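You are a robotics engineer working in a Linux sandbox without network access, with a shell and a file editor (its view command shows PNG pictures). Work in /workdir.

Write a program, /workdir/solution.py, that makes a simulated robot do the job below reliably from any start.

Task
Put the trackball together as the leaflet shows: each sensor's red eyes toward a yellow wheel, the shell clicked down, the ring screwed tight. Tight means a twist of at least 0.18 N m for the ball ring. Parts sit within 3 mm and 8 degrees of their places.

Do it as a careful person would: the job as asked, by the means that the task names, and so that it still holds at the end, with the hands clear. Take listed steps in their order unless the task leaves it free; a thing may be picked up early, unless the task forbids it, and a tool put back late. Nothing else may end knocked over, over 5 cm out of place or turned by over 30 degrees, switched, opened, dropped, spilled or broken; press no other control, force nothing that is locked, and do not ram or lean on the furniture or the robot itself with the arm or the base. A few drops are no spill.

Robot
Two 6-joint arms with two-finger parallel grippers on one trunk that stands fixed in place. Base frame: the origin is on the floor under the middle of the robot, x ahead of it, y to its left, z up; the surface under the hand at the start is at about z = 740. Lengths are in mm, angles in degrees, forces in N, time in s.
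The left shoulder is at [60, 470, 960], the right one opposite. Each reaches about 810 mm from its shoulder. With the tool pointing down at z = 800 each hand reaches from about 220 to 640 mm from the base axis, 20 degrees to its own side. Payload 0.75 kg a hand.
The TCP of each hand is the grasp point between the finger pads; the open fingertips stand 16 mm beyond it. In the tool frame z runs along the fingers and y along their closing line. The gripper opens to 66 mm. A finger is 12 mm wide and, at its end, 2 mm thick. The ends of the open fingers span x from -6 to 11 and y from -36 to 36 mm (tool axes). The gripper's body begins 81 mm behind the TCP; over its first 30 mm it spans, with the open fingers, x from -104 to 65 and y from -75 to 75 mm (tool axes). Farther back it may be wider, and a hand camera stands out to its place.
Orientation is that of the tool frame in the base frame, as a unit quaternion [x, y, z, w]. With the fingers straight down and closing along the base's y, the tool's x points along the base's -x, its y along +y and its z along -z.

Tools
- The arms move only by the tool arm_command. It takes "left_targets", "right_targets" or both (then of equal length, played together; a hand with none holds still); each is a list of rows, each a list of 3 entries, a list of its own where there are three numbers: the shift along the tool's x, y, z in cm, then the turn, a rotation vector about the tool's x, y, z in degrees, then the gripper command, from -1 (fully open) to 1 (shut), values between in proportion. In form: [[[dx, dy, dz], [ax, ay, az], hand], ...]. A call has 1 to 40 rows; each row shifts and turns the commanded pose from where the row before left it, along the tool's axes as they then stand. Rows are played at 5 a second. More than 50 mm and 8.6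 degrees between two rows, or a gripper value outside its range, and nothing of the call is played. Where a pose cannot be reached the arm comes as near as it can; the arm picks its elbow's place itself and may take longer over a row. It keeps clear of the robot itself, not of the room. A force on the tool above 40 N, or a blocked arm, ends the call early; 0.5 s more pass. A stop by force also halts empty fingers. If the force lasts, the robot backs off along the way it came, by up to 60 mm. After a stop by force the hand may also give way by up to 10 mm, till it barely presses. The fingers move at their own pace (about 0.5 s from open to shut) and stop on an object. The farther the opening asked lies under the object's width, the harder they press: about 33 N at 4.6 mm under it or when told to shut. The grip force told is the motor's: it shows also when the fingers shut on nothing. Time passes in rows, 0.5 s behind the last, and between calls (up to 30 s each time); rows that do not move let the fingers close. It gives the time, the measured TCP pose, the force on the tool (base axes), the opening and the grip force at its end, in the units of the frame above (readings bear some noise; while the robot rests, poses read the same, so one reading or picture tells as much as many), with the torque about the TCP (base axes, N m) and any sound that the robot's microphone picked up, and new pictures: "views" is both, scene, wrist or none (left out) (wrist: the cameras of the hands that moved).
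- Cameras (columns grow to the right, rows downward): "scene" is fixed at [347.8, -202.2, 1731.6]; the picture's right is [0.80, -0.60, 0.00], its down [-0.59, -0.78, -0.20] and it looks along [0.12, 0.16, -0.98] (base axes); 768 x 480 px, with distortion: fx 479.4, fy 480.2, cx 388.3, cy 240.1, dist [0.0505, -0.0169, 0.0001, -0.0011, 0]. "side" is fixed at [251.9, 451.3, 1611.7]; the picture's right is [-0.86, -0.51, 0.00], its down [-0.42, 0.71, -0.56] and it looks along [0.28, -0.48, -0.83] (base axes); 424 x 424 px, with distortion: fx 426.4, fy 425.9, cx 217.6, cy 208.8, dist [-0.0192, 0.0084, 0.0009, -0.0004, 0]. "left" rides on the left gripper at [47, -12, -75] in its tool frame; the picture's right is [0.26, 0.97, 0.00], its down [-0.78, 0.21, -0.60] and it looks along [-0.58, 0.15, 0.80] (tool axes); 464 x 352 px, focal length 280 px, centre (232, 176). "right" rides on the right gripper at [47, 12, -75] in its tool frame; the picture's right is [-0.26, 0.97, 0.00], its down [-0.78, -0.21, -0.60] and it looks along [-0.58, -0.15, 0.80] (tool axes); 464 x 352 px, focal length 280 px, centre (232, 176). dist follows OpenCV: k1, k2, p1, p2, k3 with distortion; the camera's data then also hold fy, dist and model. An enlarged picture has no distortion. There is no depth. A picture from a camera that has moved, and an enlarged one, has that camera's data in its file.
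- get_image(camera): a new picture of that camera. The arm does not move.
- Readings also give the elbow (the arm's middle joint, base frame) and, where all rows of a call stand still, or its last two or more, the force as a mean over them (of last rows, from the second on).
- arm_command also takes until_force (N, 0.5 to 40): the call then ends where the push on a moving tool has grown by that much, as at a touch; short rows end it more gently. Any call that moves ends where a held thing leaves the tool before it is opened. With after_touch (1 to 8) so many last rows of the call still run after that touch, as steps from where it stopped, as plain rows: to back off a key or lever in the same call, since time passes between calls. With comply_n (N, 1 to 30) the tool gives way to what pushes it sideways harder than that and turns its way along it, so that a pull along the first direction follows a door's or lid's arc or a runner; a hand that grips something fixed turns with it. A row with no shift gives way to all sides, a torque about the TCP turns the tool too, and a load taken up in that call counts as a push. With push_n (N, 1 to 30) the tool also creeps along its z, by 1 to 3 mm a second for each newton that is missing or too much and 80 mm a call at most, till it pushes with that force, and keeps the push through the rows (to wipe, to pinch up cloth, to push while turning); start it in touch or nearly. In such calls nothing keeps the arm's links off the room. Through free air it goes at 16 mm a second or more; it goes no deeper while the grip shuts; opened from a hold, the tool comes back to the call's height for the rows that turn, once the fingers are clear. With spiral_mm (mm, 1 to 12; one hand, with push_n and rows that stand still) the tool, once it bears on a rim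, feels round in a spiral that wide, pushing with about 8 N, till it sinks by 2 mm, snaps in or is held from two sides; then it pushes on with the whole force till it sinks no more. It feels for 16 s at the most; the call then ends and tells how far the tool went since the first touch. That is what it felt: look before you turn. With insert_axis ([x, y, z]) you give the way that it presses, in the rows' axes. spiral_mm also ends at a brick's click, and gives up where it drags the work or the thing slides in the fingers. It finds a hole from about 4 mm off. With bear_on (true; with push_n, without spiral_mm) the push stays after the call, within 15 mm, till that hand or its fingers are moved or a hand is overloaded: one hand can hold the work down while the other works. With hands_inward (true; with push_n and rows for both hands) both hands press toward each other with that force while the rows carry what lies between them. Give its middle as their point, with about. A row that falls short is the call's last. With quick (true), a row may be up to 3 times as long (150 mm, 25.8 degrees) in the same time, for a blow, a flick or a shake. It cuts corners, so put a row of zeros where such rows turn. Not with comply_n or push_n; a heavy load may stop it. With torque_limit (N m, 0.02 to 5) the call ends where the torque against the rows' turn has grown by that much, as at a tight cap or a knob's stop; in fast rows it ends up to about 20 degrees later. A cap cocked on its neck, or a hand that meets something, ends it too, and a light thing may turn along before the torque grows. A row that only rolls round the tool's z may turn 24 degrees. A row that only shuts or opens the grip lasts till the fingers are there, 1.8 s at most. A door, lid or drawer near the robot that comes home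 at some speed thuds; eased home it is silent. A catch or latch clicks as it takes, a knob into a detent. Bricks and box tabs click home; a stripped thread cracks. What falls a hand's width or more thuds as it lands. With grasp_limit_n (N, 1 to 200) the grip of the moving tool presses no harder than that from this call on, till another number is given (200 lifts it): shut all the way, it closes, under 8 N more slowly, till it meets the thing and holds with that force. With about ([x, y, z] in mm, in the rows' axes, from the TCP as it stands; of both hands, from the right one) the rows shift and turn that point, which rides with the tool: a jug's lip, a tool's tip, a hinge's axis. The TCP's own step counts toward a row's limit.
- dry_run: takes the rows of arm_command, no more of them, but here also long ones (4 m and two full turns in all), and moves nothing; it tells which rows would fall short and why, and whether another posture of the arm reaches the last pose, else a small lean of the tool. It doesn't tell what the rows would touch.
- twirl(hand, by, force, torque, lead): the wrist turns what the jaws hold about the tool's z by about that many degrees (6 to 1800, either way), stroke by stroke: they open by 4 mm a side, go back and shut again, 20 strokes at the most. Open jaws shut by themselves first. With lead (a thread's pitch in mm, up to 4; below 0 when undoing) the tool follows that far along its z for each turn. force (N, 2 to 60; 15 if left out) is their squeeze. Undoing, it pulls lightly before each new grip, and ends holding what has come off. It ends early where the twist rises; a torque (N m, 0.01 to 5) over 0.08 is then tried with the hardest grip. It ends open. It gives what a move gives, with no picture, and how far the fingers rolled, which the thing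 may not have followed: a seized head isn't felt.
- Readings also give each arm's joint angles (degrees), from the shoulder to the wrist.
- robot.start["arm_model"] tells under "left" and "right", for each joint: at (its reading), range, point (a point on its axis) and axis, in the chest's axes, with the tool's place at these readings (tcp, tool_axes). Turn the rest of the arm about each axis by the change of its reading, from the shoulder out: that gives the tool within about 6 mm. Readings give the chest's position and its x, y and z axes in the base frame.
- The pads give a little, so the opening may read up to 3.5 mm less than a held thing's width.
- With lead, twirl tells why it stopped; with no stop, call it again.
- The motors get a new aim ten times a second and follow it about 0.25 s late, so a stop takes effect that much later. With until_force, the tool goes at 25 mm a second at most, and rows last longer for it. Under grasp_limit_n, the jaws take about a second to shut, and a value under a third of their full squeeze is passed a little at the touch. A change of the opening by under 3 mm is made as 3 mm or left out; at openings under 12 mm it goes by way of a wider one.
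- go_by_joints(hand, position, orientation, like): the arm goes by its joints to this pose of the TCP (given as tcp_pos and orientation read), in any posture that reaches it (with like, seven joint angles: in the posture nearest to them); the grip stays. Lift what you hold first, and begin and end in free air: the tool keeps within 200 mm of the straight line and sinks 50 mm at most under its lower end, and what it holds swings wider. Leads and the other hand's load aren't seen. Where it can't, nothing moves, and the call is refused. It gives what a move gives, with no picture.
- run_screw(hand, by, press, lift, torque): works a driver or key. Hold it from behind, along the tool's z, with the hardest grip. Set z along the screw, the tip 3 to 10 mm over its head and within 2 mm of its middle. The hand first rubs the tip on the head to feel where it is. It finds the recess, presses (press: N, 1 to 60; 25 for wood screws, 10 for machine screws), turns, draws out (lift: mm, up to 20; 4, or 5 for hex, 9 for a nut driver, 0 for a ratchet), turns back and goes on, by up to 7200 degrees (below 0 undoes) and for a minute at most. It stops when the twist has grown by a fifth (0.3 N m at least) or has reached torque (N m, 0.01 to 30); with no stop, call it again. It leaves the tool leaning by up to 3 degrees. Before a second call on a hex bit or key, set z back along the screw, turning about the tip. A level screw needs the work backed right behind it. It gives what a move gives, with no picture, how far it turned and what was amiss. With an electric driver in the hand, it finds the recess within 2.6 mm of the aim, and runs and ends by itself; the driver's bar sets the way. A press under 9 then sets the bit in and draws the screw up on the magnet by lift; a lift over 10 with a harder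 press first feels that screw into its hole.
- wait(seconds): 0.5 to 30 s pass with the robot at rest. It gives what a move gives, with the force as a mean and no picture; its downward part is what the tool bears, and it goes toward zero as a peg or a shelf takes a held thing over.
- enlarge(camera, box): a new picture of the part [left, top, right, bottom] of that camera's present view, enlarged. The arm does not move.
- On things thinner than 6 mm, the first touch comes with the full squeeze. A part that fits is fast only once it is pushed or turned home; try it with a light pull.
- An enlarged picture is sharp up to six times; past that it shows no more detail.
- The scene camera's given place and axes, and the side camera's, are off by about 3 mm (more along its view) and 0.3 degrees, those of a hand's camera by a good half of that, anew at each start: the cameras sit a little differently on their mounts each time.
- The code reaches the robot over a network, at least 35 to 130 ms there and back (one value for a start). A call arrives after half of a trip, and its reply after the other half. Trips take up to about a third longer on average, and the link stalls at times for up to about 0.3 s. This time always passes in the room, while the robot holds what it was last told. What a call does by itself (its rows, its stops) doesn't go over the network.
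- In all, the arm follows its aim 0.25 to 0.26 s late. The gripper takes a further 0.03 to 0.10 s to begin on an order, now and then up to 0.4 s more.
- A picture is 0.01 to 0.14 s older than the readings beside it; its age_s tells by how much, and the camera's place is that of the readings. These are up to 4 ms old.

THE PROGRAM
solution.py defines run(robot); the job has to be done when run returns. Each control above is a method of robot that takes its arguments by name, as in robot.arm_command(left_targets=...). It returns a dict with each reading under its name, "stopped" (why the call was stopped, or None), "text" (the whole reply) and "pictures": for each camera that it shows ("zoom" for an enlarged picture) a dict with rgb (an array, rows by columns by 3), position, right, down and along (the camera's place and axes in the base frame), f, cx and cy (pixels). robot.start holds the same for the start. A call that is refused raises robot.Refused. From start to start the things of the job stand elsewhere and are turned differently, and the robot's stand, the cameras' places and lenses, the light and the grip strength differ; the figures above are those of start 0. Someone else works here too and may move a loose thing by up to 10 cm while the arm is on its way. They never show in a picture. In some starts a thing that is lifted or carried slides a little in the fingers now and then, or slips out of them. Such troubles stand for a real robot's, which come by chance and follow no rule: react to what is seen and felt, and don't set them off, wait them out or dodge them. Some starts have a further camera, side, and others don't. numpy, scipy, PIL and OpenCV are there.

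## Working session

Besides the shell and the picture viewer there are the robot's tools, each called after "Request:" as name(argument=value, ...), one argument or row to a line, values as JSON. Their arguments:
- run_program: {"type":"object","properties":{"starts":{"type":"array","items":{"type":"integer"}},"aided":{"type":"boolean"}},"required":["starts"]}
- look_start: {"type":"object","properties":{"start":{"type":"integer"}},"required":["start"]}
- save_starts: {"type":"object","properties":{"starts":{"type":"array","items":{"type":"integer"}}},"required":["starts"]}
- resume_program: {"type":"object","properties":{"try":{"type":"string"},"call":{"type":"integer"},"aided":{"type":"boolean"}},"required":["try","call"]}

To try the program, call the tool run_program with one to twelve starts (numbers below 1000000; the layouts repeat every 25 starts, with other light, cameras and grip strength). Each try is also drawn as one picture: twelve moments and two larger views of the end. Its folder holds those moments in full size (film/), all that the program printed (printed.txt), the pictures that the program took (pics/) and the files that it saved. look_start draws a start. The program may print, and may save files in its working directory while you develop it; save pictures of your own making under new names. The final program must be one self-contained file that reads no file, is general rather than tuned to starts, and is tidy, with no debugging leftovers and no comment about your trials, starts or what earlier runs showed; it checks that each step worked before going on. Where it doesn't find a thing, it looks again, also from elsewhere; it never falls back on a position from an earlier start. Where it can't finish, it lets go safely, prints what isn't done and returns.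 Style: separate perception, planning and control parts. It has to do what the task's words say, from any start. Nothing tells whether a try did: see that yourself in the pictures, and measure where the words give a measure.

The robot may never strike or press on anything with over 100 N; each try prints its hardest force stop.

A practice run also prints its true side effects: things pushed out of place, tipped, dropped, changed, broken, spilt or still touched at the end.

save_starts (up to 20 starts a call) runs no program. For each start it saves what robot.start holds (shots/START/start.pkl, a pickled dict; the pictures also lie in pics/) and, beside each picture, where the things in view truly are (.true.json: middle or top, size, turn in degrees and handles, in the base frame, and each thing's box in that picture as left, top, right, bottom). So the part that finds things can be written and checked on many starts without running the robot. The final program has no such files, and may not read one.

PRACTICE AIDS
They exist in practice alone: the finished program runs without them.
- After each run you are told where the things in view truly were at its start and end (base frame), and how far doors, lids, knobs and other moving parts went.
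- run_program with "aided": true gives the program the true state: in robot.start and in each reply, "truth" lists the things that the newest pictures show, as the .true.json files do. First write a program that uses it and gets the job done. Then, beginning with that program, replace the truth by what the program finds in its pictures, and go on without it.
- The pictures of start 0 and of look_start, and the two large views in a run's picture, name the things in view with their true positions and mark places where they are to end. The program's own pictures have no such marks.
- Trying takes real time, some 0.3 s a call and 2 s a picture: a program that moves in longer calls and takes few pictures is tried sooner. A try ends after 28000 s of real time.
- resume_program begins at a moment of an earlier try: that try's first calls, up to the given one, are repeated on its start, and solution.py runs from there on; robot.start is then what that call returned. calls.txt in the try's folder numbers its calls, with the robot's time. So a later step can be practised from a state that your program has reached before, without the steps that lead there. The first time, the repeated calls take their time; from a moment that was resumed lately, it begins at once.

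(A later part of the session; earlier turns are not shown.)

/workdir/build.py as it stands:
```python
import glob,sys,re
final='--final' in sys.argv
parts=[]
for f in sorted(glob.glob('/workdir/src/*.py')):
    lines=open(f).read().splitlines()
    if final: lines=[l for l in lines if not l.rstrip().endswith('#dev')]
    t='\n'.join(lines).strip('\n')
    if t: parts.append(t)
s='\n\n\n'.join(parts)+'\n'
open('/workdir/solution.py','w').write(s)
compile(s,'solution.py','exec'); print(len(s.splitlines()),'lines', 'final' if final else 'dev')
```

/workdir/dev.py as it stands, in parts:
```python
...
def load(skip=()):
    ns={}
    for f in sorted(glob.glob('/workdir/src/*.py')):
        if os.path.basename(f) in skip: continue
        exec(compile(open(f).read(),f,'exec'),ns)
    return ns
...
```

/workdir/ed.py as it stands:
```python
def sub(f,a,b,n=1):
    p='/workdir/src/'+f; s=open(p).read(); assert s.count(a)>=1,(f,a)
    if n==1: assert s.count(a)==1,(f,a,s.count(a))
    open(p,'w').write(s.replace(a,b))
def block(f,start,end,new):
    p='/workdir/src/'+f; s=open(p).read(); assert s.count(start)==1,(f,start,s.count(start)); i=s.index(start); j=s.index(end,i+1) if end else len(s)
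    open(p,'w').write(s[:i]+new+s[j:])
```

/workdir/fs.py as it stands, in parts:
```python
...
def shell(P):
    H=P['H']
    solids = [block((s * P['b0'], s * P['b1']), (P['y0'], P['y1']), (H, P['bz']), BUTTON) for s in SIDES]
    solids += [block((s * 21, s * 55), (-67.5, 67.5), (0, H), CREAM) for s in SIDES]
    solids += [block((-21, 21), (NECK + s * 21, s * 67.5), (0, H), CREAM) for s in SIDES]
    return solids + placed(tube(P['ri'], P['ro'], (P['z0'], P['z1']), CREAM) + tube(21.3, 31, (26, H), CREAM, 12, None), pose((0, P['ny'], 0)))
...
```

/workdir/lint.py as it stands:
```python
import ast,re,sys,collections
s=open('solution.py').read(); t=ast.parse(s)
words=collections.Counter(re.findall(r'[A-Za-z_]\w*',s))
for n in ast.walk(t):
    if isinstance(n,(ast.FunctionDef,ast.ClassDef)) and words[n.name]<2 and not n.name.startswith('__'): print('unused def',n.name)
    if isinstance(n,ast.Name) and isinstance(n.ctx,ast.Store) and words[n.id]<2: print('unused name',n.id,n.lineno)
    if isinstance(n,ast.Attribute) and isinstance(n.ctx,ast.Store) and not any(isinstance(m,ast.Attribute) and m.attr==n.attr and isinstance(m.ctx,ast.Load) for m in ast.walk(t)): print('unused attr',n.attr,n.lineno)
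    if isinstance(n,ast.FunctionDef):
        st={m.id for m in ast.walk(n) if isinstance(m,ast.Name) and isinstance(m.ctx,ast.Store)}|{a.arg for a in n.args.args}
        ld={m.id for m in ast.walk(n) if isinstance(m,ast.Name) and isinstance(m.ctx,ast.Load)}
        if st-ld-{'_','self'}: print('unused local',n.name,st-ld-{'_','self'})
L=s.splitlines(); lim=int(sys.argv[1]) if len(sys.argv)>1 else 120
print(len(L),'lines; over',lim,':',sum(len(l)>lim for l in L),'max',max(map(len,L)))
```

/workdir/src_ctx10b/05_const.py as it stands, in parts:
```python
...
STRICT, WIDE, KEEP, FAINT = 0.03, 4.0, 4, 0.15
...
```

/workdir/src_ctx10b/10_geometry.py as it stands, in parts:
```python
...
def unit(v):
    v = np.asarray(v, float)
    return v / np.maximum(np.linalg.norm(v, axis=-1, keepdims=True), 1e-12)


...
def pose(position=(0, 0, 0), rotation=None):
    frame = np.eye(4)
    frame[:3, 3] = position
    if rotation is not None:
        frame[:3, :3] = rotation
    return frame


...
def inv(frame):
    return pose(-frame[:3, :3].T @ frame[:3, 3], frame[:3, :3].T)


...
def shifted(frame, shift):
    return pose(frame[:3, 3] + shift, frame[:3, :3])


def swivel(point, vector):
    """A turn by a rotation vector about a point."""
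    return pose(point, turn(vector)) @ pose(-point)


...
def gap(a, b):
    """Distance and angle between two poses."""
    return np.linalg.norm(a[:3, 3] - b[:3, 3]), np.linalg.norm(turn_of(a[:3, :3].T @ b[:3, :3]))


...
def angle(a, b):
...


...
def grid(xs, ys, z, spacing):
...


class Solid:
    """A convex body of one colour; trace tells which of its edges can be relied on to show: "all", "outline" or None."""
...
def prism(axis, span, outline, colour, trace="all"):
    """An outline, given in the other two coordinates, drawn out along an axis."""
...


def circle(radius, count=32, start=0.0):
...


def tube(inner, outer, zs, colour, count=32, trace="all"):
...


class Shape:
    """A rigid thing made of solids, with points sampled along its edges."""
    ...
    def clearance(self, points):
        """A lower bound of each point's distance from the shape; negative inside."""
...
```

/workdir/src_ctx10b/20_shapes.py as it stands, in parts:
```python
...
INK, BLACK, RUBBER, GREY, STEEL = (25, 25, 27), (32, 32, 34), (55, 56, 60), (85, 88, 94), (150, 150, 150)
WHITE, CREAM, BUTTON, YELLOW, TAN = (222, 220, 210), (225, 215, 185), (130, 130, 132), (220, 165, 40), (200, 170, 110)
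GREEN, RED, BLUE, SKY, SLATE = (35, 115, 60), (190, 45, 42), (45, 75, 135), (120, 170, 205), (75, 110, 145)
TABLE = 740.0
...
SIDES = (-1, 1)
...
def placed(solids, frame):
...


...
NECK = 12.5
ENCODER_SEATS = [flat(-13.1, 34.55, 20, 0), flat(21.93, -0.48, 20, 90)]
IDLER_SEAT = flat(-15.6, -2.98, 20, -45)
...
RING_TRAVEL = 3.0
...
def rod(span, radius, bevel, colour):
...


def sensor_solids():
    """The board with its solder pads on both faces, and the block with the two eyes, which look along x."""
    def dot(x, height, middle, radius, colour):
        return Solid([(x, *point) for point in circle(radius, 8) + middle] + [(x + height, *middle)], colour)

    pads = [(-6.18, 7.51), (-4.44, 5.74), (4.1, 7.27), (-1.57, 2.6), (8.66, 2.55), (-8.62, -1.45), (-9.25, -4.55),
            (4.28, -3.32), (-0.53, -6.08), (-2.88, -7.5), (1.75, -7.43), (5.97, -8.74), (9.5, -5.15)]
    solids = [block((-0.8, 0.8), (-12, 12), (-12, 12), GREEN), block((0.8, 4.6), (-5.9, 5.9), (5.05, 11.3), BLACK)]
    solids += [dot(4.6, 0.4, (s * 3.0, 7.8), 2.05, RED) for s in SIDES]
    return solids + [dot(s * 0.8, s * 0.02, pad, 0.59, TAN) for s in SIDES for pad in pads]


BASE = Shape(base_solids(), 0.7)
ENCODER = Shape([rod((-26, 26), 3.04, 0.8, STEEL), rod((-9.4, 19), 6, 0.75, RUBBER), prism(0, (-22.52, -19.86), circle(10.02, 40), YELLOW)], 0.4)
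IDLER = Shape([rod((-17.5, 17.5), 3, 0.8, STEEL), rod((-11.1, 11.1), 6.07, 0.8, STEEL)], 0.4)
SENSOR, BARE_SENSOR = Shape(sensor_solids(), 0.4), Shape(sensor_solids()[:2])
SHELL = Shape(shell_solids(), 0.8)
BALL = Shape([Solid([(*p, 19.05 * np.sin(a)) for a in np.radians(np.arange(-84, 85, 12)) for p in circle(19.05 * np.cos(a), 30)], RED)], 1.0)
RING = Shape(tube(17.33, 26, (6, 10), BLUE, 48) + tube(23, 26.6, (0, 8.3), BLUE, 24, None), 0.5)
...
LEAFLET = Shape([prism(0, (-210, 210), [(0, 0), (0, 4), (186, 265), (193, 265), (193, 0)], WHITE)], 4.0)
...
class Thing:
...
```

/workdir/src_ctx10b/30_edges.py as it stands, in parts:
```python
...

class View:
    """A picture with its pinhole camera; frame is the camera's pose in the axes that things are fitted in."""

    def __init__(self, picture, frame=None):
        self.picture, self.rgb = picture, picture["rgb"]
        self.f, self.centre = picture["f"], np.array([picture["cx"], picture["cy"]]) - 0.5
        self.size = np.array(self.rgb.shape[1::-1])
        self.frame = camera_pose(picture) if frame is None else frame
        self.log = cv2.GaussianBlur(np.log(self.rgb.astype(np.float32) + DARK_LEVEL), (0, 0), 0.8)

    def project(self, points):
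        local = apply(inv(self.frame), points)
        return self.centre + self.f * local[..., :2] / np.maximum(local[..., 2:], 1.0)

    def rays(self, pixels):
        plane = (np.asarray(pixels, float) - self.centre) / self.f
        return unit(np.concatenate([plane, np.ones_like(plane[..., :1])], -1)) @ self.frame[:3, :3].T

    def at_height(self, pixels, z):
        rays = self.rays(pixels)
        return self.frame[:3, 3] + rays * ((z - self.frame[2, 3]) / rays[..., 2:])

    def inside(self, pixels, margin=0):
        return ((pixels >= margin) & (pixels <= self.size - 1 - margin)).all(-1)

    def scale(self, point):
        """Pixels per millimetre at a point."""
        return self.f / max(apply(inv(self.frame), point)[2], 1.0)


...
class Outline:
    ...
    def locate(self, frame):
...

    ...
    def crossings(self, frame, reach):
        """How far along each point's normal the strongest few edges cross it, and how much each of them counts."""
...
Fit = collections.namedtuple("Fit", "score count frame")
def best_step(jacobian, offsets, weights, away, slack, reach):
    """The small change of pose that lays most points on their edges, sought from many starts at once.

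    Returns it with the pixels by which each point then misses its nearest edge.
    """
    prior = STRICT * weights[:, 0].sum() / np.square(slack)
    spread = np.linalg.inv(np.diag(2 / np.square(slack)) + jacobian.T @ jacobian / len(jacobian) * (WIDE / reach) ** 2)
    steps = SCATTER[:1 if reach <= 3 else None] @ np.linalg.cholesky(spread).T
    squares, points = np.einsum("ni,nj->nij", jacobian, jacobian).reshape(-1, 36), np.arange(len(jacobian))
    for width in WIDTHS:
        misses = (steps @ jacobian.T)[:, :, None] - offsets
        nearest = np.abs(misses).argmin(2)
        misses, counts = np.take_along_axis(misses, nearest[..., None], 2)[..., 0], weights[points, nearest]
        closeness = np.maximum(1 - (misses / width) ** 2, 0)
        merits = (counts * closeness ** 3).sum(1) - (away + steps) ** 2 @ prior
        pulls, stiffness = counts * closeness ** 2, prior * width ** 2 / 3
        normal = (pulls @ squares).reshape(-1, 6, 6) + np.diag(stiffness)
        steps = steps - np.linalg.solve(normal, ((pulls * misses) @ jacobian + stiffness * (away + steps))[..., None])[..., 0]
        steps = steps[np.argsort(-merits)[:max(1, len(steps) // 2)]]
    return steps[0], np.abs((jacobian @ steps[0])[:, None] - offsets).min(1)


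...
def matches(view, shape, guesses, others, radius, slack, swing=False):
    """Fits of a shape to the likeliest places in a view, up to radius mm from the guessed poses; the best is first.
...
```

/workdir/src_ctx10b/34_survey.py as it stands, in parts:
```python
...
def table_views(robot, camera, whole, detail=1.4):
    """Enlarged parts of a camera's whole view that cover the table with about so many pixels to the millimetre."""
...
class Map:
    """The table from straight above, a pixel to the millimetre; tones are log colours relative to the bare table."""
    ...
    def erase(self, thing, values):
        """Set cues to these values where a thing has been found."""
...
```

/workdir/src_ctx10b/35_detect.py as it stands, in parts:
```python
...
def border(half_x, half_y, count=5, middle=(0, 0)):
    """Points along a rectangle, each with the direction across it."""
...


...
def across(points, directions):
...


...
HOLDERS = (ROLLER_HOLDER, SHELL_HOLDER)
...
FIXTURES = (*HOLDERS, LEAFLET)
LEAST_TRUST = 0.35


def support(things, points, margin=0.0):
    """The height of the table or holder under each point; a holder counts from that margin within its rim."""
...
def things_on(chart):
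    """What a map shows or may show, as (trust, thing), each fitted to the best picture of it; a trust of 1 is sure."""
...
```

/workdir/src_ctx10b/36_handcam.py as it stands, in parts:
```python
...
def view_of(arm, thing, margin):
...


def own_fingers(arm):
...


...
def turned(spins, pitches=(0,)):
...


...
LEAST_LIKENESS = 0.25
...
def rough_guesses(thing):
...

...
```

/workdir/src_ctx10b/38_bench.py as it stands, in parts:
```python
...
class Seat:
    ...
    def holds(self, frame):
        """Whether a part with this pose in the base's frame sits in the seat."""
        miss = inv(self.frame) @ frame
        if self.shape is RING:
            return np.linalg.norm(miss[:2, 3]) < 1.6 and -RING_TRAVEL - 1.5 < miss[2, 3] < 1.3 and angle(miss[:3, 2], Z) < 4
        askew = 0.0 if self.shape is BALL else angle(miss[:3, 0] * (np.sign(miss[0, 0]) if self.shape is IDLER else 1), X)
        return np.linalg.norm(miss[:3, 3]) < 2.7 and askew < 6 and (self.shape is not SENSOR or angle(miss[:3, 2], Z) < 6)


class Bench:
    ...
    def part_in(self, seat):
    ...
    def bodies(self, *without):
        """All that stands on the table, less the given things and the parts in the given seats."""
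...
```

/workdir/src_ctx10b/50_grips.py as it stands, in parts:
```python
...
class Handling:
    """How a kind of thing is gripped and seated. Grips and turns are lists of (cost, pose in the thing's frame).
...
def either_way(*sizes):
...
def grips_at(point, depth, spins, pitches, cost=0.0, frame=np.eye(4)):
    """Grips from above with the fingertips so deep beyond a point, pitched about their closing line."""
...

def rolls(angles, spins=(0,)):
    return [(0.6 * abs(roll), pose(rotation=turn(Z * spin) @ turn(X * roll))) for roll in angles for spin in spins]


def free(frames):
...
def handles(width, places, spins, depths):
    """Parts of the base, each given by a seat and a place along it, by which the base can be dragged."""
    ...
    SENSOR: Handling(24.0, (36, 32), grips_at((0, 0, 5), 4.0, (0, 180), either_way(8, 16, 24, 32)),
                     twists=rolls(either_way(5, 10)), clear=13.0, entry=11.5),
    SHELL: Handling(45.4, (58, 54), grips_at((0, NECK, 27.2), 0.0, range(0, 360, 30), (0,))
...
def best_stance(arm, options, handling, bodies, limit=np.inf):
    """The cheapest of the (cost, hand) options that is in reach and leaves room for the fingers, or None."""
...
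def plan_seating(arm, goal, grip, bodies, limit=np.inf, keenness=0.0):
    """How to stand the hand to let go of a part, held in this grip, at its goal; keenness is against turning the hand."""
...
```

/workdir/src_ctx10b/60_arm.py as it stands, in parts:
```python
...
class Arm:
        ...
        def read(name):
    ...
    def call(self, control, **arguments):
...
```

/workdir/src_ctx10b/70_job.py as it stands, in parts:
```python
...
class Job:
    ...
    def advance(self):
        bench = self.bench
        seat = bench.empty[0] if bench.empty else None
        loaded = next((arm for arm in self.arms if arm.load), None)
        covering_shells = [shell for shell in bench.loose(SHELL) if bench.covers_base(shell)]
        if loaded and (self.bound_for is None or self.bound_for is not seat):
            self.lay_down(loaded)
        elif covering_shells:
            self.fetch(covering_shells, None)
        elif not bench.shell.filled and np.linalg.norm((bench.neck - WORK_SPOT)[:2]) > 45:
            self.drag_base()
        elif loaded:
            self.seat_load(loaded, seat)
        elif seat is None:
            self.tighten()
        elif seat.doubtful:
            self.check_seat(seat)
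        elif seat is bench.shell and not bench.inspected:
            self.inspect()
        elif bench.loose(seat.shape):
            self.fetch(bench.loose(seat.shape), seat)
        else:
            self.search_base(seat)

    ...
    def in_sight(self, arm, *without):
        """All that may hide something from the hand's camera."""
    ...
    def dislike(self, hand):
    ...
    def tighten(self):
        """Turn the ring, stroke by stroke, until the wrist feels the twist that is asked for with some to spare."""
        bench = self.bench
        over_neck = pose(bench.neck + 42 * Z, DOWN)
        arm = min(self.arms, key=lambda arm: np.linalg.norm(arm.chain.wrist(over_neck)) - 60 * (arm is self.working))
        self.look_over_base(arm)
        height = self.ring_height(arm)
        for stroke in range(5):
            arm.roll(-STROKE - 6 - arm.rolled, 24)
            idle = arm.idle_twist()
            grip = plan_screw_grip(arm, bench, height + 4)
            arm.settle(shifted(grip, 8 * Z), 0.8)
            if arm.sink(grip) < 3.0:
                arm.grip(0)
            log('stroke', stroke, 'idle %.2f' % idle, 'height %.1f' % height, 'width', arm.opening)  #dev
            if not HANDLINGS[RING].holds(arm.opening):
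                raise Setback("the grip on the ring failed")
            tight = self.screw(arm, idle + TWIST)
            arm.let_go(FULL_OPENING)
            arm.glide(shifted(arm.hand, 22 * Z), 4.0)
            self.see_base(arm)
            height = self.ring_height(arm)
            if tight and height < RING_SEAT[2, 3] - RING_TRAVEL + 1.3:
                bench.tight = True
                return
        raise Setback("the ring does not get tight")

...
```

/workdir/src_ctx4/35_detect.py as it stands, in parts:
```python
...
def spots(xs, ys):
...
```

```bash
cd /workdir && for f in src/*.py; do awk -v f=$(basename $f .py) 'length($0)>120 && $0 !~ /#dev$/ {print f":"NR":"$0}' $f; done
```

```text
10_geometry:89:    """A convex body of one colour; trace tells which of its edges can be relied on to show: "all", "outline" or None."""
20_shapes:34:        wall = [(s * end, floor), (s * (end + 2.1), floor), (s * (end + 2.1), top), (s * (end + 1.16), top), (s * end, top - 2.1)]
20_shapes:73:    plate = [(*corner, z) for inset, z in ((2.6, 0), (0, 2.6), (0, 6.75), (1.2, 7.95)) for corner in spots(SIDES, SIDES) * (55 - inset, 67.4 - inset)]
20_shapes:80:    solids += [block((-42, 42), (-58.4, -42.45), (7.95, 9.6), GREEN), block((-9, 9), (-53.6, -47.25), (9.6, 12.6), BLACK)]
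20_shapes:89:    solids = placed(tube(19.7, 22.8, (24.4, 32.2), CREAM) + tube(21, 31, (25, 27.1), CREAM, 12, None), pose((0, NECK, 0)))
20_shapes:92:        solids += [block((s * 21, s * 55), (-67.5, 67.5), (25, 27.1), CREAM), block((-21, 21), (NECK + s * 21, s * 67.5), (25, 27.1), CREAM)]
20_shapes:93:        solids += [block((s * 52.5, s * 55), (-67.5, 67.5), (0, 25), CREAM), block((-52.5, 52.5), (s * 65, s * 67.5), (0, 25), CREAM)]
20_shapes:129:ENCODER = Shape([rod((-26, 26), 3.04, 0.8, STEEL), rod((-9.4, 19), 6, 0.75, RUBBER), prism(0, (-22.52, -19.86), circle(10.02, 40), YELLOW)], 0.4)
20_shapes:133:BALL = Shape([Solid([(*p, 19.05 * np.sin(a)) for a in np.radians(np.arange(-84, 85, 12)) for p in circle(19.05 * np.cos(a), 30)], RED)], 1.0)
30_edges:149:        steps = steps - np.linalg.solve(normal, ((pulls * misses) @ jacobian + stiffness * (away + steps))[..., None])[..., 0]
30_edges:165:        jacobian, offsets, weights = map(np.concatenate, zip(*[(o.jacobian(frame), *o.crossings(frame, reach)) for o in outlines]))
30_edges:169:    return Fit(np.average(misses < 1.0, weights=np.concatenate([o.weight for o in outlines])), int((misses < 1.0).sum()), frame)
30_edges:220:    The board is seen at a flat angle, so each guess keeps its lean nearly, and the best fit is polished from several leans.
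30_edges:242:    starts = [shifted(best @ swivel(12 * Z, Y * lean), depth * unit(best[:3, 3] - eye)) for lean in (-4, 0, 4) for depth in (-2, 2)]
34_survey:80:            table = table + cv2.GaussianBlur(weight * miss, (0, 0), blur) / (cv2.GaussianBlur(weight, (0, 0), blur)[..., None] + 0.03)
35_detect:30:    return np.r_[across(spots(along * half_x, (-half_y, half_y)) + middle, 90), across(spots((-half_x, half_x), along * half_y) + middle, 0)]
35_detect:47:YAWS = {**dict.fromkeys((*HOLDERS, LEAFLET), (-135, -45)), BALL: (0, 1), RING: (0, 1), IDLER: (0, 180), SENSOR: (0, 180)}
35_detect:51:    BASE: [("edge", 8, border(53, 65.5, 6)), ("dim", 8, spots((-35, 35), (-30, 5, 50))), ("green", 10, spots((-37, -14, 14, 37), (-50,)))],
35_detect:65:    LEAFLET: [("edge", 2, across(spots(range(-200, 201, 20), (0,)), 90)), ("-edge", 2, across(spots((-228, -218, 218, 228), (0,)), 90)),
35_detect:123:            height = TABLE + 8 * (shape is SHELL) if shape in (*FIXTURES, BASE, SHELL) else support(things, [(x, y, TABLE)])[0]
35_detect:127:                frame = matches(chart.view_of(frame[:3, 3]), shape, [frame], others, 9, (40, 40, 0.1, 0.1, 0.1, 20))[0].frame
35_detect:131:                chart.erase(things[-1], {"holder": 0.0} if shape in HOLDERS else dict.fromkeys(chart.cues, 0.0) | {"holder": 0.6})
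36_handcam:44:LIES = {ENCODER: turned((-6, 6), (-12, 6, 22)), IDLER: turned((-12, 0, 12), (-22, 0, 22)), SENSOR: turned((-6, 0, 6, 174, 180, 186)),
36_handcam:76:    if fit.score < least_score or fit.count < least_count or alike < LEAST_LIKENESS and (fit.score < 0.85 or fit.count < 100):
36_handcam:86:    fits = [locate(view, shape, rough_guesses(Thing(shape, fit.frame)), others, 10, least_score=0.65) for fit in rough[:4]]
36_handcam:88:    return next((fit for fit in fits if fit is not None and all(np.linalg.norm(fit[:3, 3] - place) > 8 for place in taken)), None)
38_bench:12:            return np.linalg.norm(miss[:2, 3]) < 1.6 and -RING_TRAVEL - 1.5 < miss[2, 3] < 1.3 and angle(miss[:3, 2], Z) < 4
38_bench:13:        askew = 0.0 if self.shape is BALL else angle(miss[:3, 0] * (np.sign(miss[0, 0]) if self.shape is IDLER else 1), X)
38_bench:14:        return np.linalg.norm(miss[:3, 3]) < 2.7 and askew < 6 and (self.shape is not SENSOR or angle(miss[:3, 2], Z) < 6)
38_bench:18:    """The base with its seats in the leaflet's order, the other things on the table, and those that a close look has missed."""
38_bench:72:        used = [seat.shape for seat in self.seats if seat.filled] + [thing.shape for thing in held] + [BASE] * self.shell.filled
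45_room:14:BODY_POINTS = np.concatenate([grid((-107, 63), (-75, 75), z, 15.0) for z in (-99, -129)] + [grid((25, 85), (-45, 45), -82, 15.0)])
50_grips:37:            for grip in grips_at((middle + shift, 0, 0), depth, (0, 180), either_way(12, 24), abs(shift) + 7 * (4 - depth))]
50_grips:41:    grips = [grip for shift in either_way(2.5) for grip in grips_at((0, shift, 0), 2.5, (90, 270), (0,), 2 * abs(shift))]
50_grips:56:             for grip in grips_at((x, 0, -depth), 0.0, spins, either_way(10, 18, 24, 30, 36), 3 * (depths[0] - depth), seat)]
50_grips:67:    BALL: Handling(38.1, (54, 47), grips_at((0, 0, 0), 4.0, (0,), (0,)), free(turned(range(0, 360, 30), either_way(12, 24, 36))),
50_grips:72:HANDLES = [handles(12.7, [(IDLER_SEAT, -16.3), (IDLER_SEAT, 16.3)] + [(seat, 24.8) for seat in ENCODER_SEATS], (0, 180), (6, 3)),
50_grips:73:           handles(7.65, [(IDLER_SEAT, -16.3), (IDLER_SEAT, 16.3)] + [(seat, 24.8) for seat in ENCODER_SEATS], (90, 270), (6, 3)),
50_grips:76:BY_THE_WHEEL = Handling(20.0, (32, 27), grips_at((-21.2, 0, 0), 4.0, (0, 180), either_way(12, 24)), rolls(either_way(10, 20, 30)), clear=16.0)
50_grips:108:    """How to stand the hand to let go of a part, held in this grip, at its goal; keenness is against turning the hand."""
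50_grips:112:    return best_stance(arm, [(cost + keenness * gap(now, hand)[1], hand) for cost, hand in hands], handling, bodies, limit)
50_grips:124:        stance = best_stance(arm, [(extra + dislike(hand), hand) for extra, hand in hands], handling, bodies, limit - cost)
50_grips:134:    """How to take a part for a seat, if need be by way of a free spot on the table; with no seat, only for that spot."""
52_lanes:36:            lane = np.outer(shares, goal) + np.outer(np.interp(shares, (0, corner, 1), (0, swerve, 0)), unit(np.cross(Z, goal)))
52_lanes:38:            lanes.append((np.linalg.norm(aside) + 0.5 * abs(swerve) / np.sqrt(corner) + (np.maximum(16 - clearance, 0) ** 2).sum(), lane))
52_lanes:52:    """How to take hold of the base, best with one finger behind the handle, so that the arm can follow all or much of the lane."""
60_arm:90:        gain = self.zero_spread @ effect.T @ np.linalg.inv(effect @ self.zero_spread @ effect.T + np.diag(np.square(doubt)))
60_arm:213:        self.call(self.robot.go_by_joints, hand=self.side, position=tcp[:3, 3].tolist(), like=np.insert(joints, 2, 0.0).tolist(),
60_arm:248:        """Bring the open fingers down to a grip from that high, and within that play of its middle; returns whether they got there."""
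70_job:96:                sightings += [(min(trust, most_trust), thing) for trust, thing in things_on(Map(views)) if thing.shape in wanted]
70_job:109:                views = table_views(self.robot, arm.side, View(self.robot.start["pictures"][arm.side], arm.hand @ arm.mount))
70_job:110:                sightings = [(trust, thing) for trust, thing in things_on(Map(views, own_fingers(arm))) if thing.shape is shape]
70_job:144:                seen = locate(view_of(arm, holder, 10), holder.shape, [holder.frame], self.in_sight(arm, holder), 16, True, least_count=200)
70_job:160:        """Mend a pose that lies too low, by the arm's errors and by the distance, which is hard to judge on bare steel."""
70_job:172:        searches = [(range(-30, 31, 2), 5), (range(-60, 61, 3), 12)] if shape is SENSOR else [((0,), 5), (either_way(10, 20, 30), 12)]
70_job:255:        return sum(40.0 for distance, twist in (gap(hand, failed) for failed in self.failed_grips) if distance < 12 and twist < 15)
70_job:320:        stance = plan_seating(arm, self.bench.part_in(seat), inv(arm.load.frame), self.bench.bodies(), keenness=keenness)
```

```bash
cd /workdir && export OMP_NUM_THREADS=1 OPENBLAS_NUM_THREADS=1 && cat > tidy1.py <<'EOF'
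from ed import *
import os
def lines(f,edits):
    p='/workdir/src/'+f+'.py'; L=open(p).read().split('\n')
    for n in sorted(edits,reverse=True): L[n-1:n]=edits[n].split('\n') if edits[n] is not None else []
    open(p,'w').write('\n'.join(L))
lines('10_geometry',{89:'''    """A convex body of one colour; trace tells which of its edges show reliably: "all", "outline" or None."""'''})
lines('20_shapes',{
34:'''        wall = [(s * (end + x), z) for x, z in ((0, floor), (2.1, floor), (2.1, top), (1.16, top), (0, top - 2.1))]''',
73:'''    layers = ((2.6, 0), (0, 2.6), (0, 6.75), (1.2, 7.95))
    plate = [(*corner, z) for inset, z in layers for corner in spots(SIDES, SIDES) * (55 - inset, 67.4 - inset)]''',
80:'''    solids.append(block((-42, 42), (-58.4, -42.45), (7.95, 9.6), GREEN))
    solids.append(block((-9, 9), (-53.6, -47.25), (9.6, 12.6), BLACK))''',
89:'''    neck = tube(19.7, 22.8, (24.4, 32.2), CREAM) + tube(21, 31, (25, 27.1), CREAM, 12, None)
    solids = placed(neck, pose((0, NECK, 0)))''',
92:'''        solids.append(block((s * 21, s * 55), (-67.5, 67.5), (25, 27.1), CREAM))
        solids.append(block((-21, 21), (NECK + s * 21, s * 67.5), (25, 27.1), CREAM))''',
93:'''        solids.append(block((s * 52.5, s * 55), (-67.5, 67.5), (0, 25), CREAM))
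        solids.append(block((-52.5, 52.5), (s * 65, s * 67.5), (0, 25), CREAM))''',
129:'''ENCODER = Shape([rod((-26, 26), 3.04, 0.8, STEEL), rod((-9.4, 19), 6, 0.75, RUBBER),
                 prism(0, (-22.52, -19.86), circle(10.02, 40), YELLOW)], 0.4)''',
133:'''BALL = Shape([sphere(19.05, RED)], 1.0)'''})
sub('20_shapes.py','''def sensor_solids():''','''def sphere(radius, colour):
    latitudes = np.radians(np.arange(-84, 85, 12))
    return Solid([(*point, radius * np.sin(a)) for a in latitudes for point in circle(radius * np.cos(a), 30)], colour)


def sensor_solids():''')
lines('30_edges',{
149:'''        slope = (pulls * misses) @ jacobian + stiffness * (away + steps)
        steps = steps - np.linalg.solve(normal, slope[..., None])[..., 0]''',
165:'''        measures = [(outline.jacobian(frame), *outline.crossings(frame, reach)) for outline in outlines]
        jacobian, offsets, weights = map(np.concatenate, zip(*measures))''',
169:'''    found = misses < 1.0
    return Fit(np.average(found, weights=np.concatenate([o.weight for o in outlines])), int(found.sum()), frame)''',
220:'''    The board is seen at a flat angle, so each guess nearly keeps its lean, and the best is refitted from several leans.''',
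242:'''    starts = [shifted(best @ swivel(12 * Z, Y * lean), depth * unit(best[:3, 3] - eye))
              for lean in (-4, 0, 4) for depth in (-2, 2)]'''})
block('30_edges.py','    def at_height','    def inside','')
sub('30_edges.py','''class View:''','''DARK_LEVEL = 12.0  # added to colours before their logarithm is taken
EDGE_LEVEL = 0.02  # the weakest change of log colour per pixel that counts as an edge
RIVAL_EDGES, RIVAL_SHARE = 4, 0.15  # how many edges a point may choose from, and how weak they may be
PRIOR_WEIGHT = 0.03
REACHES = (18, 11, 6, 3)  # pixels within which edges are sought, round by round
WIDTHS = (5, 4, 3, 2.5, 2, 1.5, 1.5)  # pixels within which edges pull, step by step
SCATTER = np.r_[np.zeros((1, 6)), np.random.default_rng(0).normal(size=(127, 6))]


class View:''')
sub('30_edges.py',':KEEP]',':RIVAL_EDGES]'); sub('30_edges.py','FAINT','RIVAL_SHARE'); sub('30_edges.py','STRICT','PRIOR_WEIGHT'); sub('30_edges.py','(WIDE / reach)','(4 / reach)')
os.remove('/workdir/src/05_const.py')
lines('34_survey',{80:'''            density = cv2.GaussianBlur(weight, (0, 0), blur)[..., None] + 0.03
            table = table + cv2.GaussianBlur(weight * miss, (0, 0), blur) / density'''})
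lines('35_detect',{
30:'''    return np.r_[across(spots(along * half_x, (-half_y, half_y)) + middle, 90),
                 across(spots((-half_x, half_x), along * half_y) + middle, 0)]''',
47:'''YAWS = dict.fromkeys((*HOLDERS, LEAFLET), (-135, -45)) | {BALL: (0, 1), RING: (0, 1), IDLER: (0, 180), SENSOR: (0, 180)}''',
51:'''    BASE: [("edge", 8, border(53, 65.5, 6)), ("dim", 8, spots((-35, 35), (-30, 5, 50))),
           ("green", 10, spots((-37, -14, 14, 37), (-50,)))],''',
65:'''    LEAFLET: [("edge", 2, across(spots(range(-200, 201, 20), (0,)), 90)),
              ("-edge", 2, across(spots((-228, -218, 218, 228), (0,)), 90)),''',
123:'''            large = shape in (*FIXTURES, BASE, SHELL)
            height = TABLE + 8 * (shape is SHELL) if large else support(things, [(x, y, TABLE)])[0]''',
127:'''                frame = matches(chart.view_of(frame[:3, 3]), shape, [frame], others, 9, LEVEL_SLACK)[0].frame''',
131:'''                blank = {"holder": 0.0} if shape in HOLDERS else dict.fromkeys(chart.cues, 0.0) | {"holder": 0.6}
                chart.erase(things[-1], blank)'''})
sub('35_detect.py','LEAST_TRUST = 0.35\n','LEAST_TRUST = 0.35\nLEVEL_SLACK = (40, 40, 0.1, 0.1, 0.1, 20)\n')
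lines('36_handcam',{
44:'''LIES = {ENCODER: turned((-6, 6), (-12, 6, 22)), IDLER: turned((-12, 0, 12), (-22, 0, 22)),
        SENSOR: turned((-6, 0, 6, 174, 180, 186)), RING: turned(range(0, 360, 60), (17,)),''',
45:'''        SHELL: turned((-4, 4)), BASE: turned((-4, 4)), BALL: []}''',
76:'''    unmistakable = fit.score >= 0.85 and fit.count >= 100
    if fit.score < least_score or fit.count < least_count or (alike < LEAST_LIKENESS and not unmistakable):''',
86:None,
87:'''    taken = [frame for other, frame in others if other is shape]''',
88:'''    for fit in rough[:4]:
        seen = locate(view, shape, rough_guesses(Thing(shape, fit.frame)), others, 10, least_score=0.65)
        if seen is not None and all(gap(seen, frame)[0] > 8 for frame in taken):
            return seen
    return None'''})
sub('38_bench.py',''' + [BASE] * self.shell.filled
''','''
        used += [BASE] * self.shell.filled
''')
lines('38_bench',{
12:'''            return np.linalg.norm(miss[:2, 3]) < 1.6 and -RING_TRAVEL - 1.5 < miss[2, 3] < 1.3 and lean < 4''',
13:'''        way_round = np.sign(miss[0, 0]) if self.shape is IDLER else 1
        askew = 0.0 if self.shape is BALL else angle(miss[:3, 0] * way_round, X)''',
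14:'''        return np.linalg.norm(miss[:3, 3]) < 2.7 and askew < 6 and (self.shape is not SENSOR or lean < 6)''',
18:'''    """The base with its seats in the leaflet's order, the other things, and those that a close look has missed."""'''})
sub('38_bench.py','''        miss = inv(self.frame) @ frame
''','''        miss = inv(self.frame) @ frame
        lean = angle(miss[:3, 2], Z)
''')
lines('45_room',{14:'''BODY_POINTS = np.r_[grid((-107, 63), (-75, 75), -99, 15.0), grid((-107, 63), (-75, 75), -129, 15.0),
                    grid((25, 85), (-45, 45), -82, 15.0)]'''})
lines('50_grips',{
36:'''    costs = {(shift, depth): abs(shift) + 7 * (4 - depth) for shift in shifts for depth in (4.0, 2.5)}
    return [grip for (shift, depth), cost in costs.items()''',
37:'''            for grip in grips_at((middle + shift, 0, 0), depth, (0, 180), either_way(12, 24), cost)]''',
41:'''    grips = [grip for y in either_way(2.5) for grip in grips_at((0, y, 0), 2.5, (90, 270), (0,), 2 * abs(y))]''',
55:'''    pitches = either_way(10, 18, 24, 30, 36)
    grips = [grip for (seat, x), depth in itertools.product(places, depths)''',
56:'''             for grip in grips_at((x, 0, -depth), 0.0, spins, pitches, 3 * (depths[0] - depth), seat)]''',
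67:'''    BALL: Handling(38.1, (54, 47), grips_at((0, 0, 0), 4.0, (0,), (0,)),
                   free(turned(range(0, 360, 30), either_way(12, 24, 36))),''',
72:'''FORKS = [(IDLER_SEAT, -16.3), (IDLER_SEAT, 16.3)] + [(seat, 24.8) for seat in ENCODER_SEATS]
HANDLES = [handles(12.7, FORKS, (0, 180), (6, 3)),''',
73:'''           handles(7.65, FORKS, (90, 270), (6, 3)),''',
76:'''BY_THE_WHEEL = Handling(20.0, (32, 27), grips_at((-21.2, 0, 0), 4.0, (0, 180), either_way(12, 24)),
                        rolls(either_way(10, 20, 30)), clear=16.0)''',
108:'''    """How to stand the hand to let go of a part, held in this grip, at its goal; keenness is the cost of turning it."""''',
112:'''    options = [(cost + keenness * gap(now, hand)[1], hand) for cost, hand in hands]
    return best_stance(arm, options, handling, bodies, limit)''',
124:'''        options = [(extra + dislike(hand), hand) for extra, hand in hands]
        stance = best_stance(arm, options, handling, bodies, limit - cost)''',
134:'''    """How to take a part for a seat, if need be by way of a free spot on the table; with no seat, only to put it by."""'''})
sub('50_grips.py','''def rolls(angles, spins=(0,)):
    return [(0.6 * abs(roll),''','''def rolls(angles, spins=(0,), cost=0.6):
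    return [(cost * abs(roll),''')
sub('50_grips.py','twists=rolls(either_way(5, 10))','twists=rolls(either_way(5, 10), cost=3.0)')
lines('52_lanes',{
36:'''            swerves = np.interp(shares, (0, corner, 1), (0, swerve, 0))
            lane = np.outer(shares, goal) + np.outer(swerves, unit(np.cross(Z, goal)))''',
37:'''            cramp = np.maximum(16 - floor.clearance(rim + lane[:, None]).min(1), 0)''',
38:'''            lanes.append((np.linalg.norm(aside) + 0.5 * abs(swerve) / np.sqrt(corner) + cramp @ cramp, lane))''',
52:'''    """How to take hold of the base, best with a finger behind the handle, to slide it along all or much of the lane."""'''})
lines('60_arm',{
90:'''        spread = effect @ self.zero_spread @ effect.T + np.diag(np.square(doubt))
        gain = self.zero_spread @ effect.T @ np.linalg.inv(spread)''',
213:'''        self.call(self.robot.go_by_joints, hand=self.side, position=tcp[:3, 3].tolist(),''',
214:'''                  orientation=Rotation.from_matrix(tcp[:3, :3]).as_quat().tolist(),
                  like=np.insert(joints, 2, 0.0).tolist())''',
248:'''        """Lower the open fingers from that high to a grip, centred within that play; returns whether they got there."""'''})
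lines('70_job',{
96:'''                found = things_on(Map(views))
                sightings += [(min(trust, most_trust), thing) for trust, thing in found if thing.shape in wanted]''',
109:'''                whole = View(self.robot.start["pictures"][arm.side], arm.hand @ arm.mount)
                chart = Map(table_views(self.robot, arm.side, whole), own_fingers(arm))''',
110:'''                sightings = [(trust, thing) for trust, thing in things_on(chart) if thing.shape is shape]''',
144:'''                view, others = view_of(arm, holder, 10), self.in_sight(arm, holder)
                seen = locate(view, holder.shape, [holder.frame], others, 16, swing=True, least_count=200)''',
160:'''        """Mend a pose that lies too low by the arm's errors and by the distance, which bare steel shows poorly."""''',
172:'''        searches = [((0,), 5), (either_way(10, 20, 30), 12)]
        if shape is SENSOR:
            searches = [(range(-30, 31, 2), 5), (range(-60, 61, 3), 12)]''',
255:'''        gaps = [gap(hand, failed) for failed in self.failed_grips]
        return sum(40.0 for distance, twist in gaps if distance < 12 and twist < 15)''',
320:'''        bench = self.bench
        stance = plan_seating(arm, bench.part_in(seat), inv(arm.load.frame), bench.bodies(), keenness=keenness)'''})
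sub('70_job.py','for stroke in range(5):','for _ in range(5):'); sub('70_job.py',"log('stroke', stroke,","log('stroke', _,")
EOF
python tidy1.py && python build.py --final && python lint.py && diff -r src_ctx10b src | grep '^>' | wc -l; for f in src/*.py; do awk -v f=$(basename $f .py) 'length($0)>120 && $0 !~ /#dev$/ {print f":"NR":"$0}' $f; done; diff src_ctx10b/50_grips.py src/50_grips.py | head -40; diff src_ctx10b/36_handcam.py src/36_handcam.py; cat dev.py | head -20
```

```text
2187 lines final
unused local onward {'limit'}
2187 lines; over 120 : 0 max 120
128
36,37c36,38
<     return [grip for shift, depth in itertools.product(shifts, (4.0, 2.5))
<             for grip in grips_at((middle + shift, 0, 0), depth, (0, 180), either_way(12, 24), abs(shift) + 7 * (4 - depth))]
---
>     costs = {(shift, depth): abs(shift) + 7 * (4 - depth) for shift in shifts for depth in (4.0, 2.5)}
>     return [grip for (shift, depth), cost in costs.items()
>             for grip in grips_at((middle + shift, 0, 0), depth, (0, 180), either_way(12, 24), cost)]
41c42
<     grips = [grip for shift in either_way(2.5) for grip in grips_at((0, shift, 0), 2.5, (90, 270), (0,), 2 * abs(shift))]
---
>     grips = [grip for y in either_way(2.5) for grip in grips_at((0, y, 0), 2.5, (90, 270), (0,), 2 * abs(y))]
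45,46c46,47
< def rolls(angles, spins=(0,)):
<     return [(0.6 * abs(roll), pose(rotation=turn(Z * spin) @ turn(X * roll))) for roll in angles for spin in spins]
---
> def rolls(angles, spins=(0,), cost=0.6):
>     return [(cost * abs(roll), pose(rotation=turn(Z * spin) @ turn(X * roll))) for roll in angles for spin in spins]
54a56
>     pitches = either_way(10, 18, 24, 30, 36)
56c58
<              for grip in grips_at((x, 0, -depth), 0.0, spins, either_way(10, 18, 24, 30, 36), 3 * (depths[0] - depth), seat)]
---
>              for grip in grips_at((x, 0, -depth), 0.0, spins, pitches, 3 * (depths[0] - depth), seat)]
64c66
<                      twists=rolls(either_way(5, 10)), clear=13.0, entry=11.5),
---
>                      twists=rolls(either_way(5, 10), cost=3.0), clear=13.0, entry=11.5),
67c69,70
<     BALL: Handling(38.1, (54, 47), grips_at((0, 0, 0), 4.0, (0,), (0,)), free(turned(range(0, 360, 30), either_way(12, 24, 36))),
---
>     BALL: Handling(38.1, (54, 47), grips_at((0, 0, 0), 4.0, (0,), (0,)),
>                    free(turned(range(0, 360, 30), either_way(12, 24, 36))),
72,73c75,77
< HANDLES = [handles(12.7, [(IDLER_SEAT, -16.3), (IDLER_SEAT, 16.3)] + [(seat, 24.8) for seat in ENCODER_SEATS], (0, 180), (6, 3)),
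<            handles(7.65, [(IDLER_SEAT, -16.3), (IDLER_SEAT, 16.3)] + [(seat, 24.8) for seat in ENCODER_SEATS], (90, 270), (6, 3)),
---
> FORKS = [(IDLER_SEAT, -16.3), (IDLER_SEAT, 16.3)] + [(seat, 24.8) for seat in ENCODER_SEATS]
> HANDLES = [handles(12.7, FORKS, (0, 180), (6, 3)),
>            handles(7.65, FORKS, (90, 270), (6, 3)),
76c80,81
44,45c44,46
< LIES = {ENCODER: turned((-6, 6), (-12, 6, 22)), IDLER: turned((-12, 0, 12), (-22, 0, 22)), SENSOR: turned((-6, 0, 6, 174, 180, 186)),
<         SHELL: turned((-4, 4)), BASE: turned((-4, 4)), BALL: [], RING: turned(range(0, 360, 60), (17,))}
---
> LIES = {ENCODER: turned((-6, 6), (-12, 6, 22)), IDLER: turned((-12, 0, 12), (-22, 0, 22)),
>         SENSOR: turned((-6, 0, 6, 174, 180, 186)), RING: turned(range(0, 360, 60), (17,)),
>         SHELL: turned((-4, 4)), BASE: turned((-4, 4)), BALL: []}
76c77,78
<     if fit.score < least_score or fit.count < least_count or alike < LEAST_LIKENESS and (fit.score < 0.85 or fit.count < 100):
---
>     unmistakable = fit.score >= 0.85 and fit.count >= 100
>     if fit.score < least_score or fit.count < least_count or (alike < LEAST_LIKENESS and not unmistakable):
86,88c88,93
<     fits = [locate(view, shape, rough_guesses(Thing(shape, fit.frame)), others, 10, least_score=0.65) for fit in rough[:4]]
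<     taken = [frame[:3, 3] for other, frame in others if other is shape]
<     return next((fit for fit in fits if fit is not None and all(np.linalg.norm(fit[:3, 3] - place) > 8 for place in taken)), None)
---
>     taken = [frame for other, frame in others if other is shape]
>     for fit in rough[:4]:
>         seen = locate(view, shape, rough_guesses(Thing(shape, fit.frame)), others, 10, least_score=0.65)
>         if seen is not None and all(gap(seen, frame)[0] > 8 for frame in taken):
>             return seen
>     return None
# dev helper: exec the source parts into one namespace
import glob,pickle,sys,json,os
def load(skip=()):
    ns={}
    for f in sorted(glob.glob('/workdir/src/*.py')):
        if os.path.basename(f) in skip: continue
        exec(compile(open(f).read(),f,'exec'),ns)
    return ns
NS=load(); globals().update(NS)
np.set_printoptions(suppress=True,precision=2,linewidth=200)
from mont import mont
def draw(view,items,others=(),k=2,gain=1.0,img=None):
    im=view.rgb[...,::-1] if img is None else img
    if gain!=1: im=(255*(im/255.)**(1/gain)).astype(np.uint8)
    im=cv2.resize(im,None,fx=k,fy=k,interpolation=cv2.INTER_CUBIC)
    for shape,frame in items:
        o=Outline(view,shape,frame,others,most=3000)
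        if len(o.index)==0: continue
        m=np.abs(o.crossings(frame,3)[0]).min(1)
        for p,mm,st in zip(o.locate(frame)[0],m,o.step):
```

```bash
cd /workdir && export OMP_NUM_THREADS=1 OPENBLAS_NUM_THREADS=1 && python build.py && wc -l solution.py && ls
```

```text
2224 lines dev
2224 solution.py
__pycache__
an1.py
an2.py
an3.py
an4.py
an5.py
an6.py
an_sink.py
baseP.pkl
big.py
build.py
cache_sv.py
ckpt_a.pkl
ckpt_b.pkl
ckpt_c.pkl
ckpt_d.pkl
ckpt_e.pkl
cp.py
cs.pkl
cs.py
cs2.py
cs3.pkl
cs3.py
dev.py
devlib.py
ds.pkl
ds.py
ed.py
exp10.py
exp11.py
exp2.py
exp3.py
exp4.py
exp5.py
exp6.py
exp7.py
exp8.py
exp9.py
exp_ctl.py
exp_ik.py
exp_sink.py
fb3.py
fb4.py
fitbase.py
fitbase2.py
fitfinger.py
fitfinger0.py
fitparts.py
fitparts2.py
found.pkl
fr.py
fr2.py
fr3.py
front.pkl
fs.py
kin0.py
lab.py
lint.py
mk.py
mont.py
ortho.py
picks.pkl
pics
rb.py
rl.py
rs.py
runs
sensor_looks.pkl
sh.py
shots
showlog.py
solution.py
solution_041.py
solution_046.py
solution_047.py
src
src_ctx10a
src_ctx10b
src_ctx4
src_ctx5
src_ctx6
src_ctx7
src_ctx9a
st.py
st2.py
start0
sv.py
t1.py
t2.py
t3.py
tb.py
td.py
td2.py
tidy1.py
tj.py
tj2.py
tj3.py
tl.py
tm.py
tp.py
tp2.py
tp3.py
truths.py
ts.pkl
ts.py
ts2.py
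ts3.py
v
vm.py
vs.py
```

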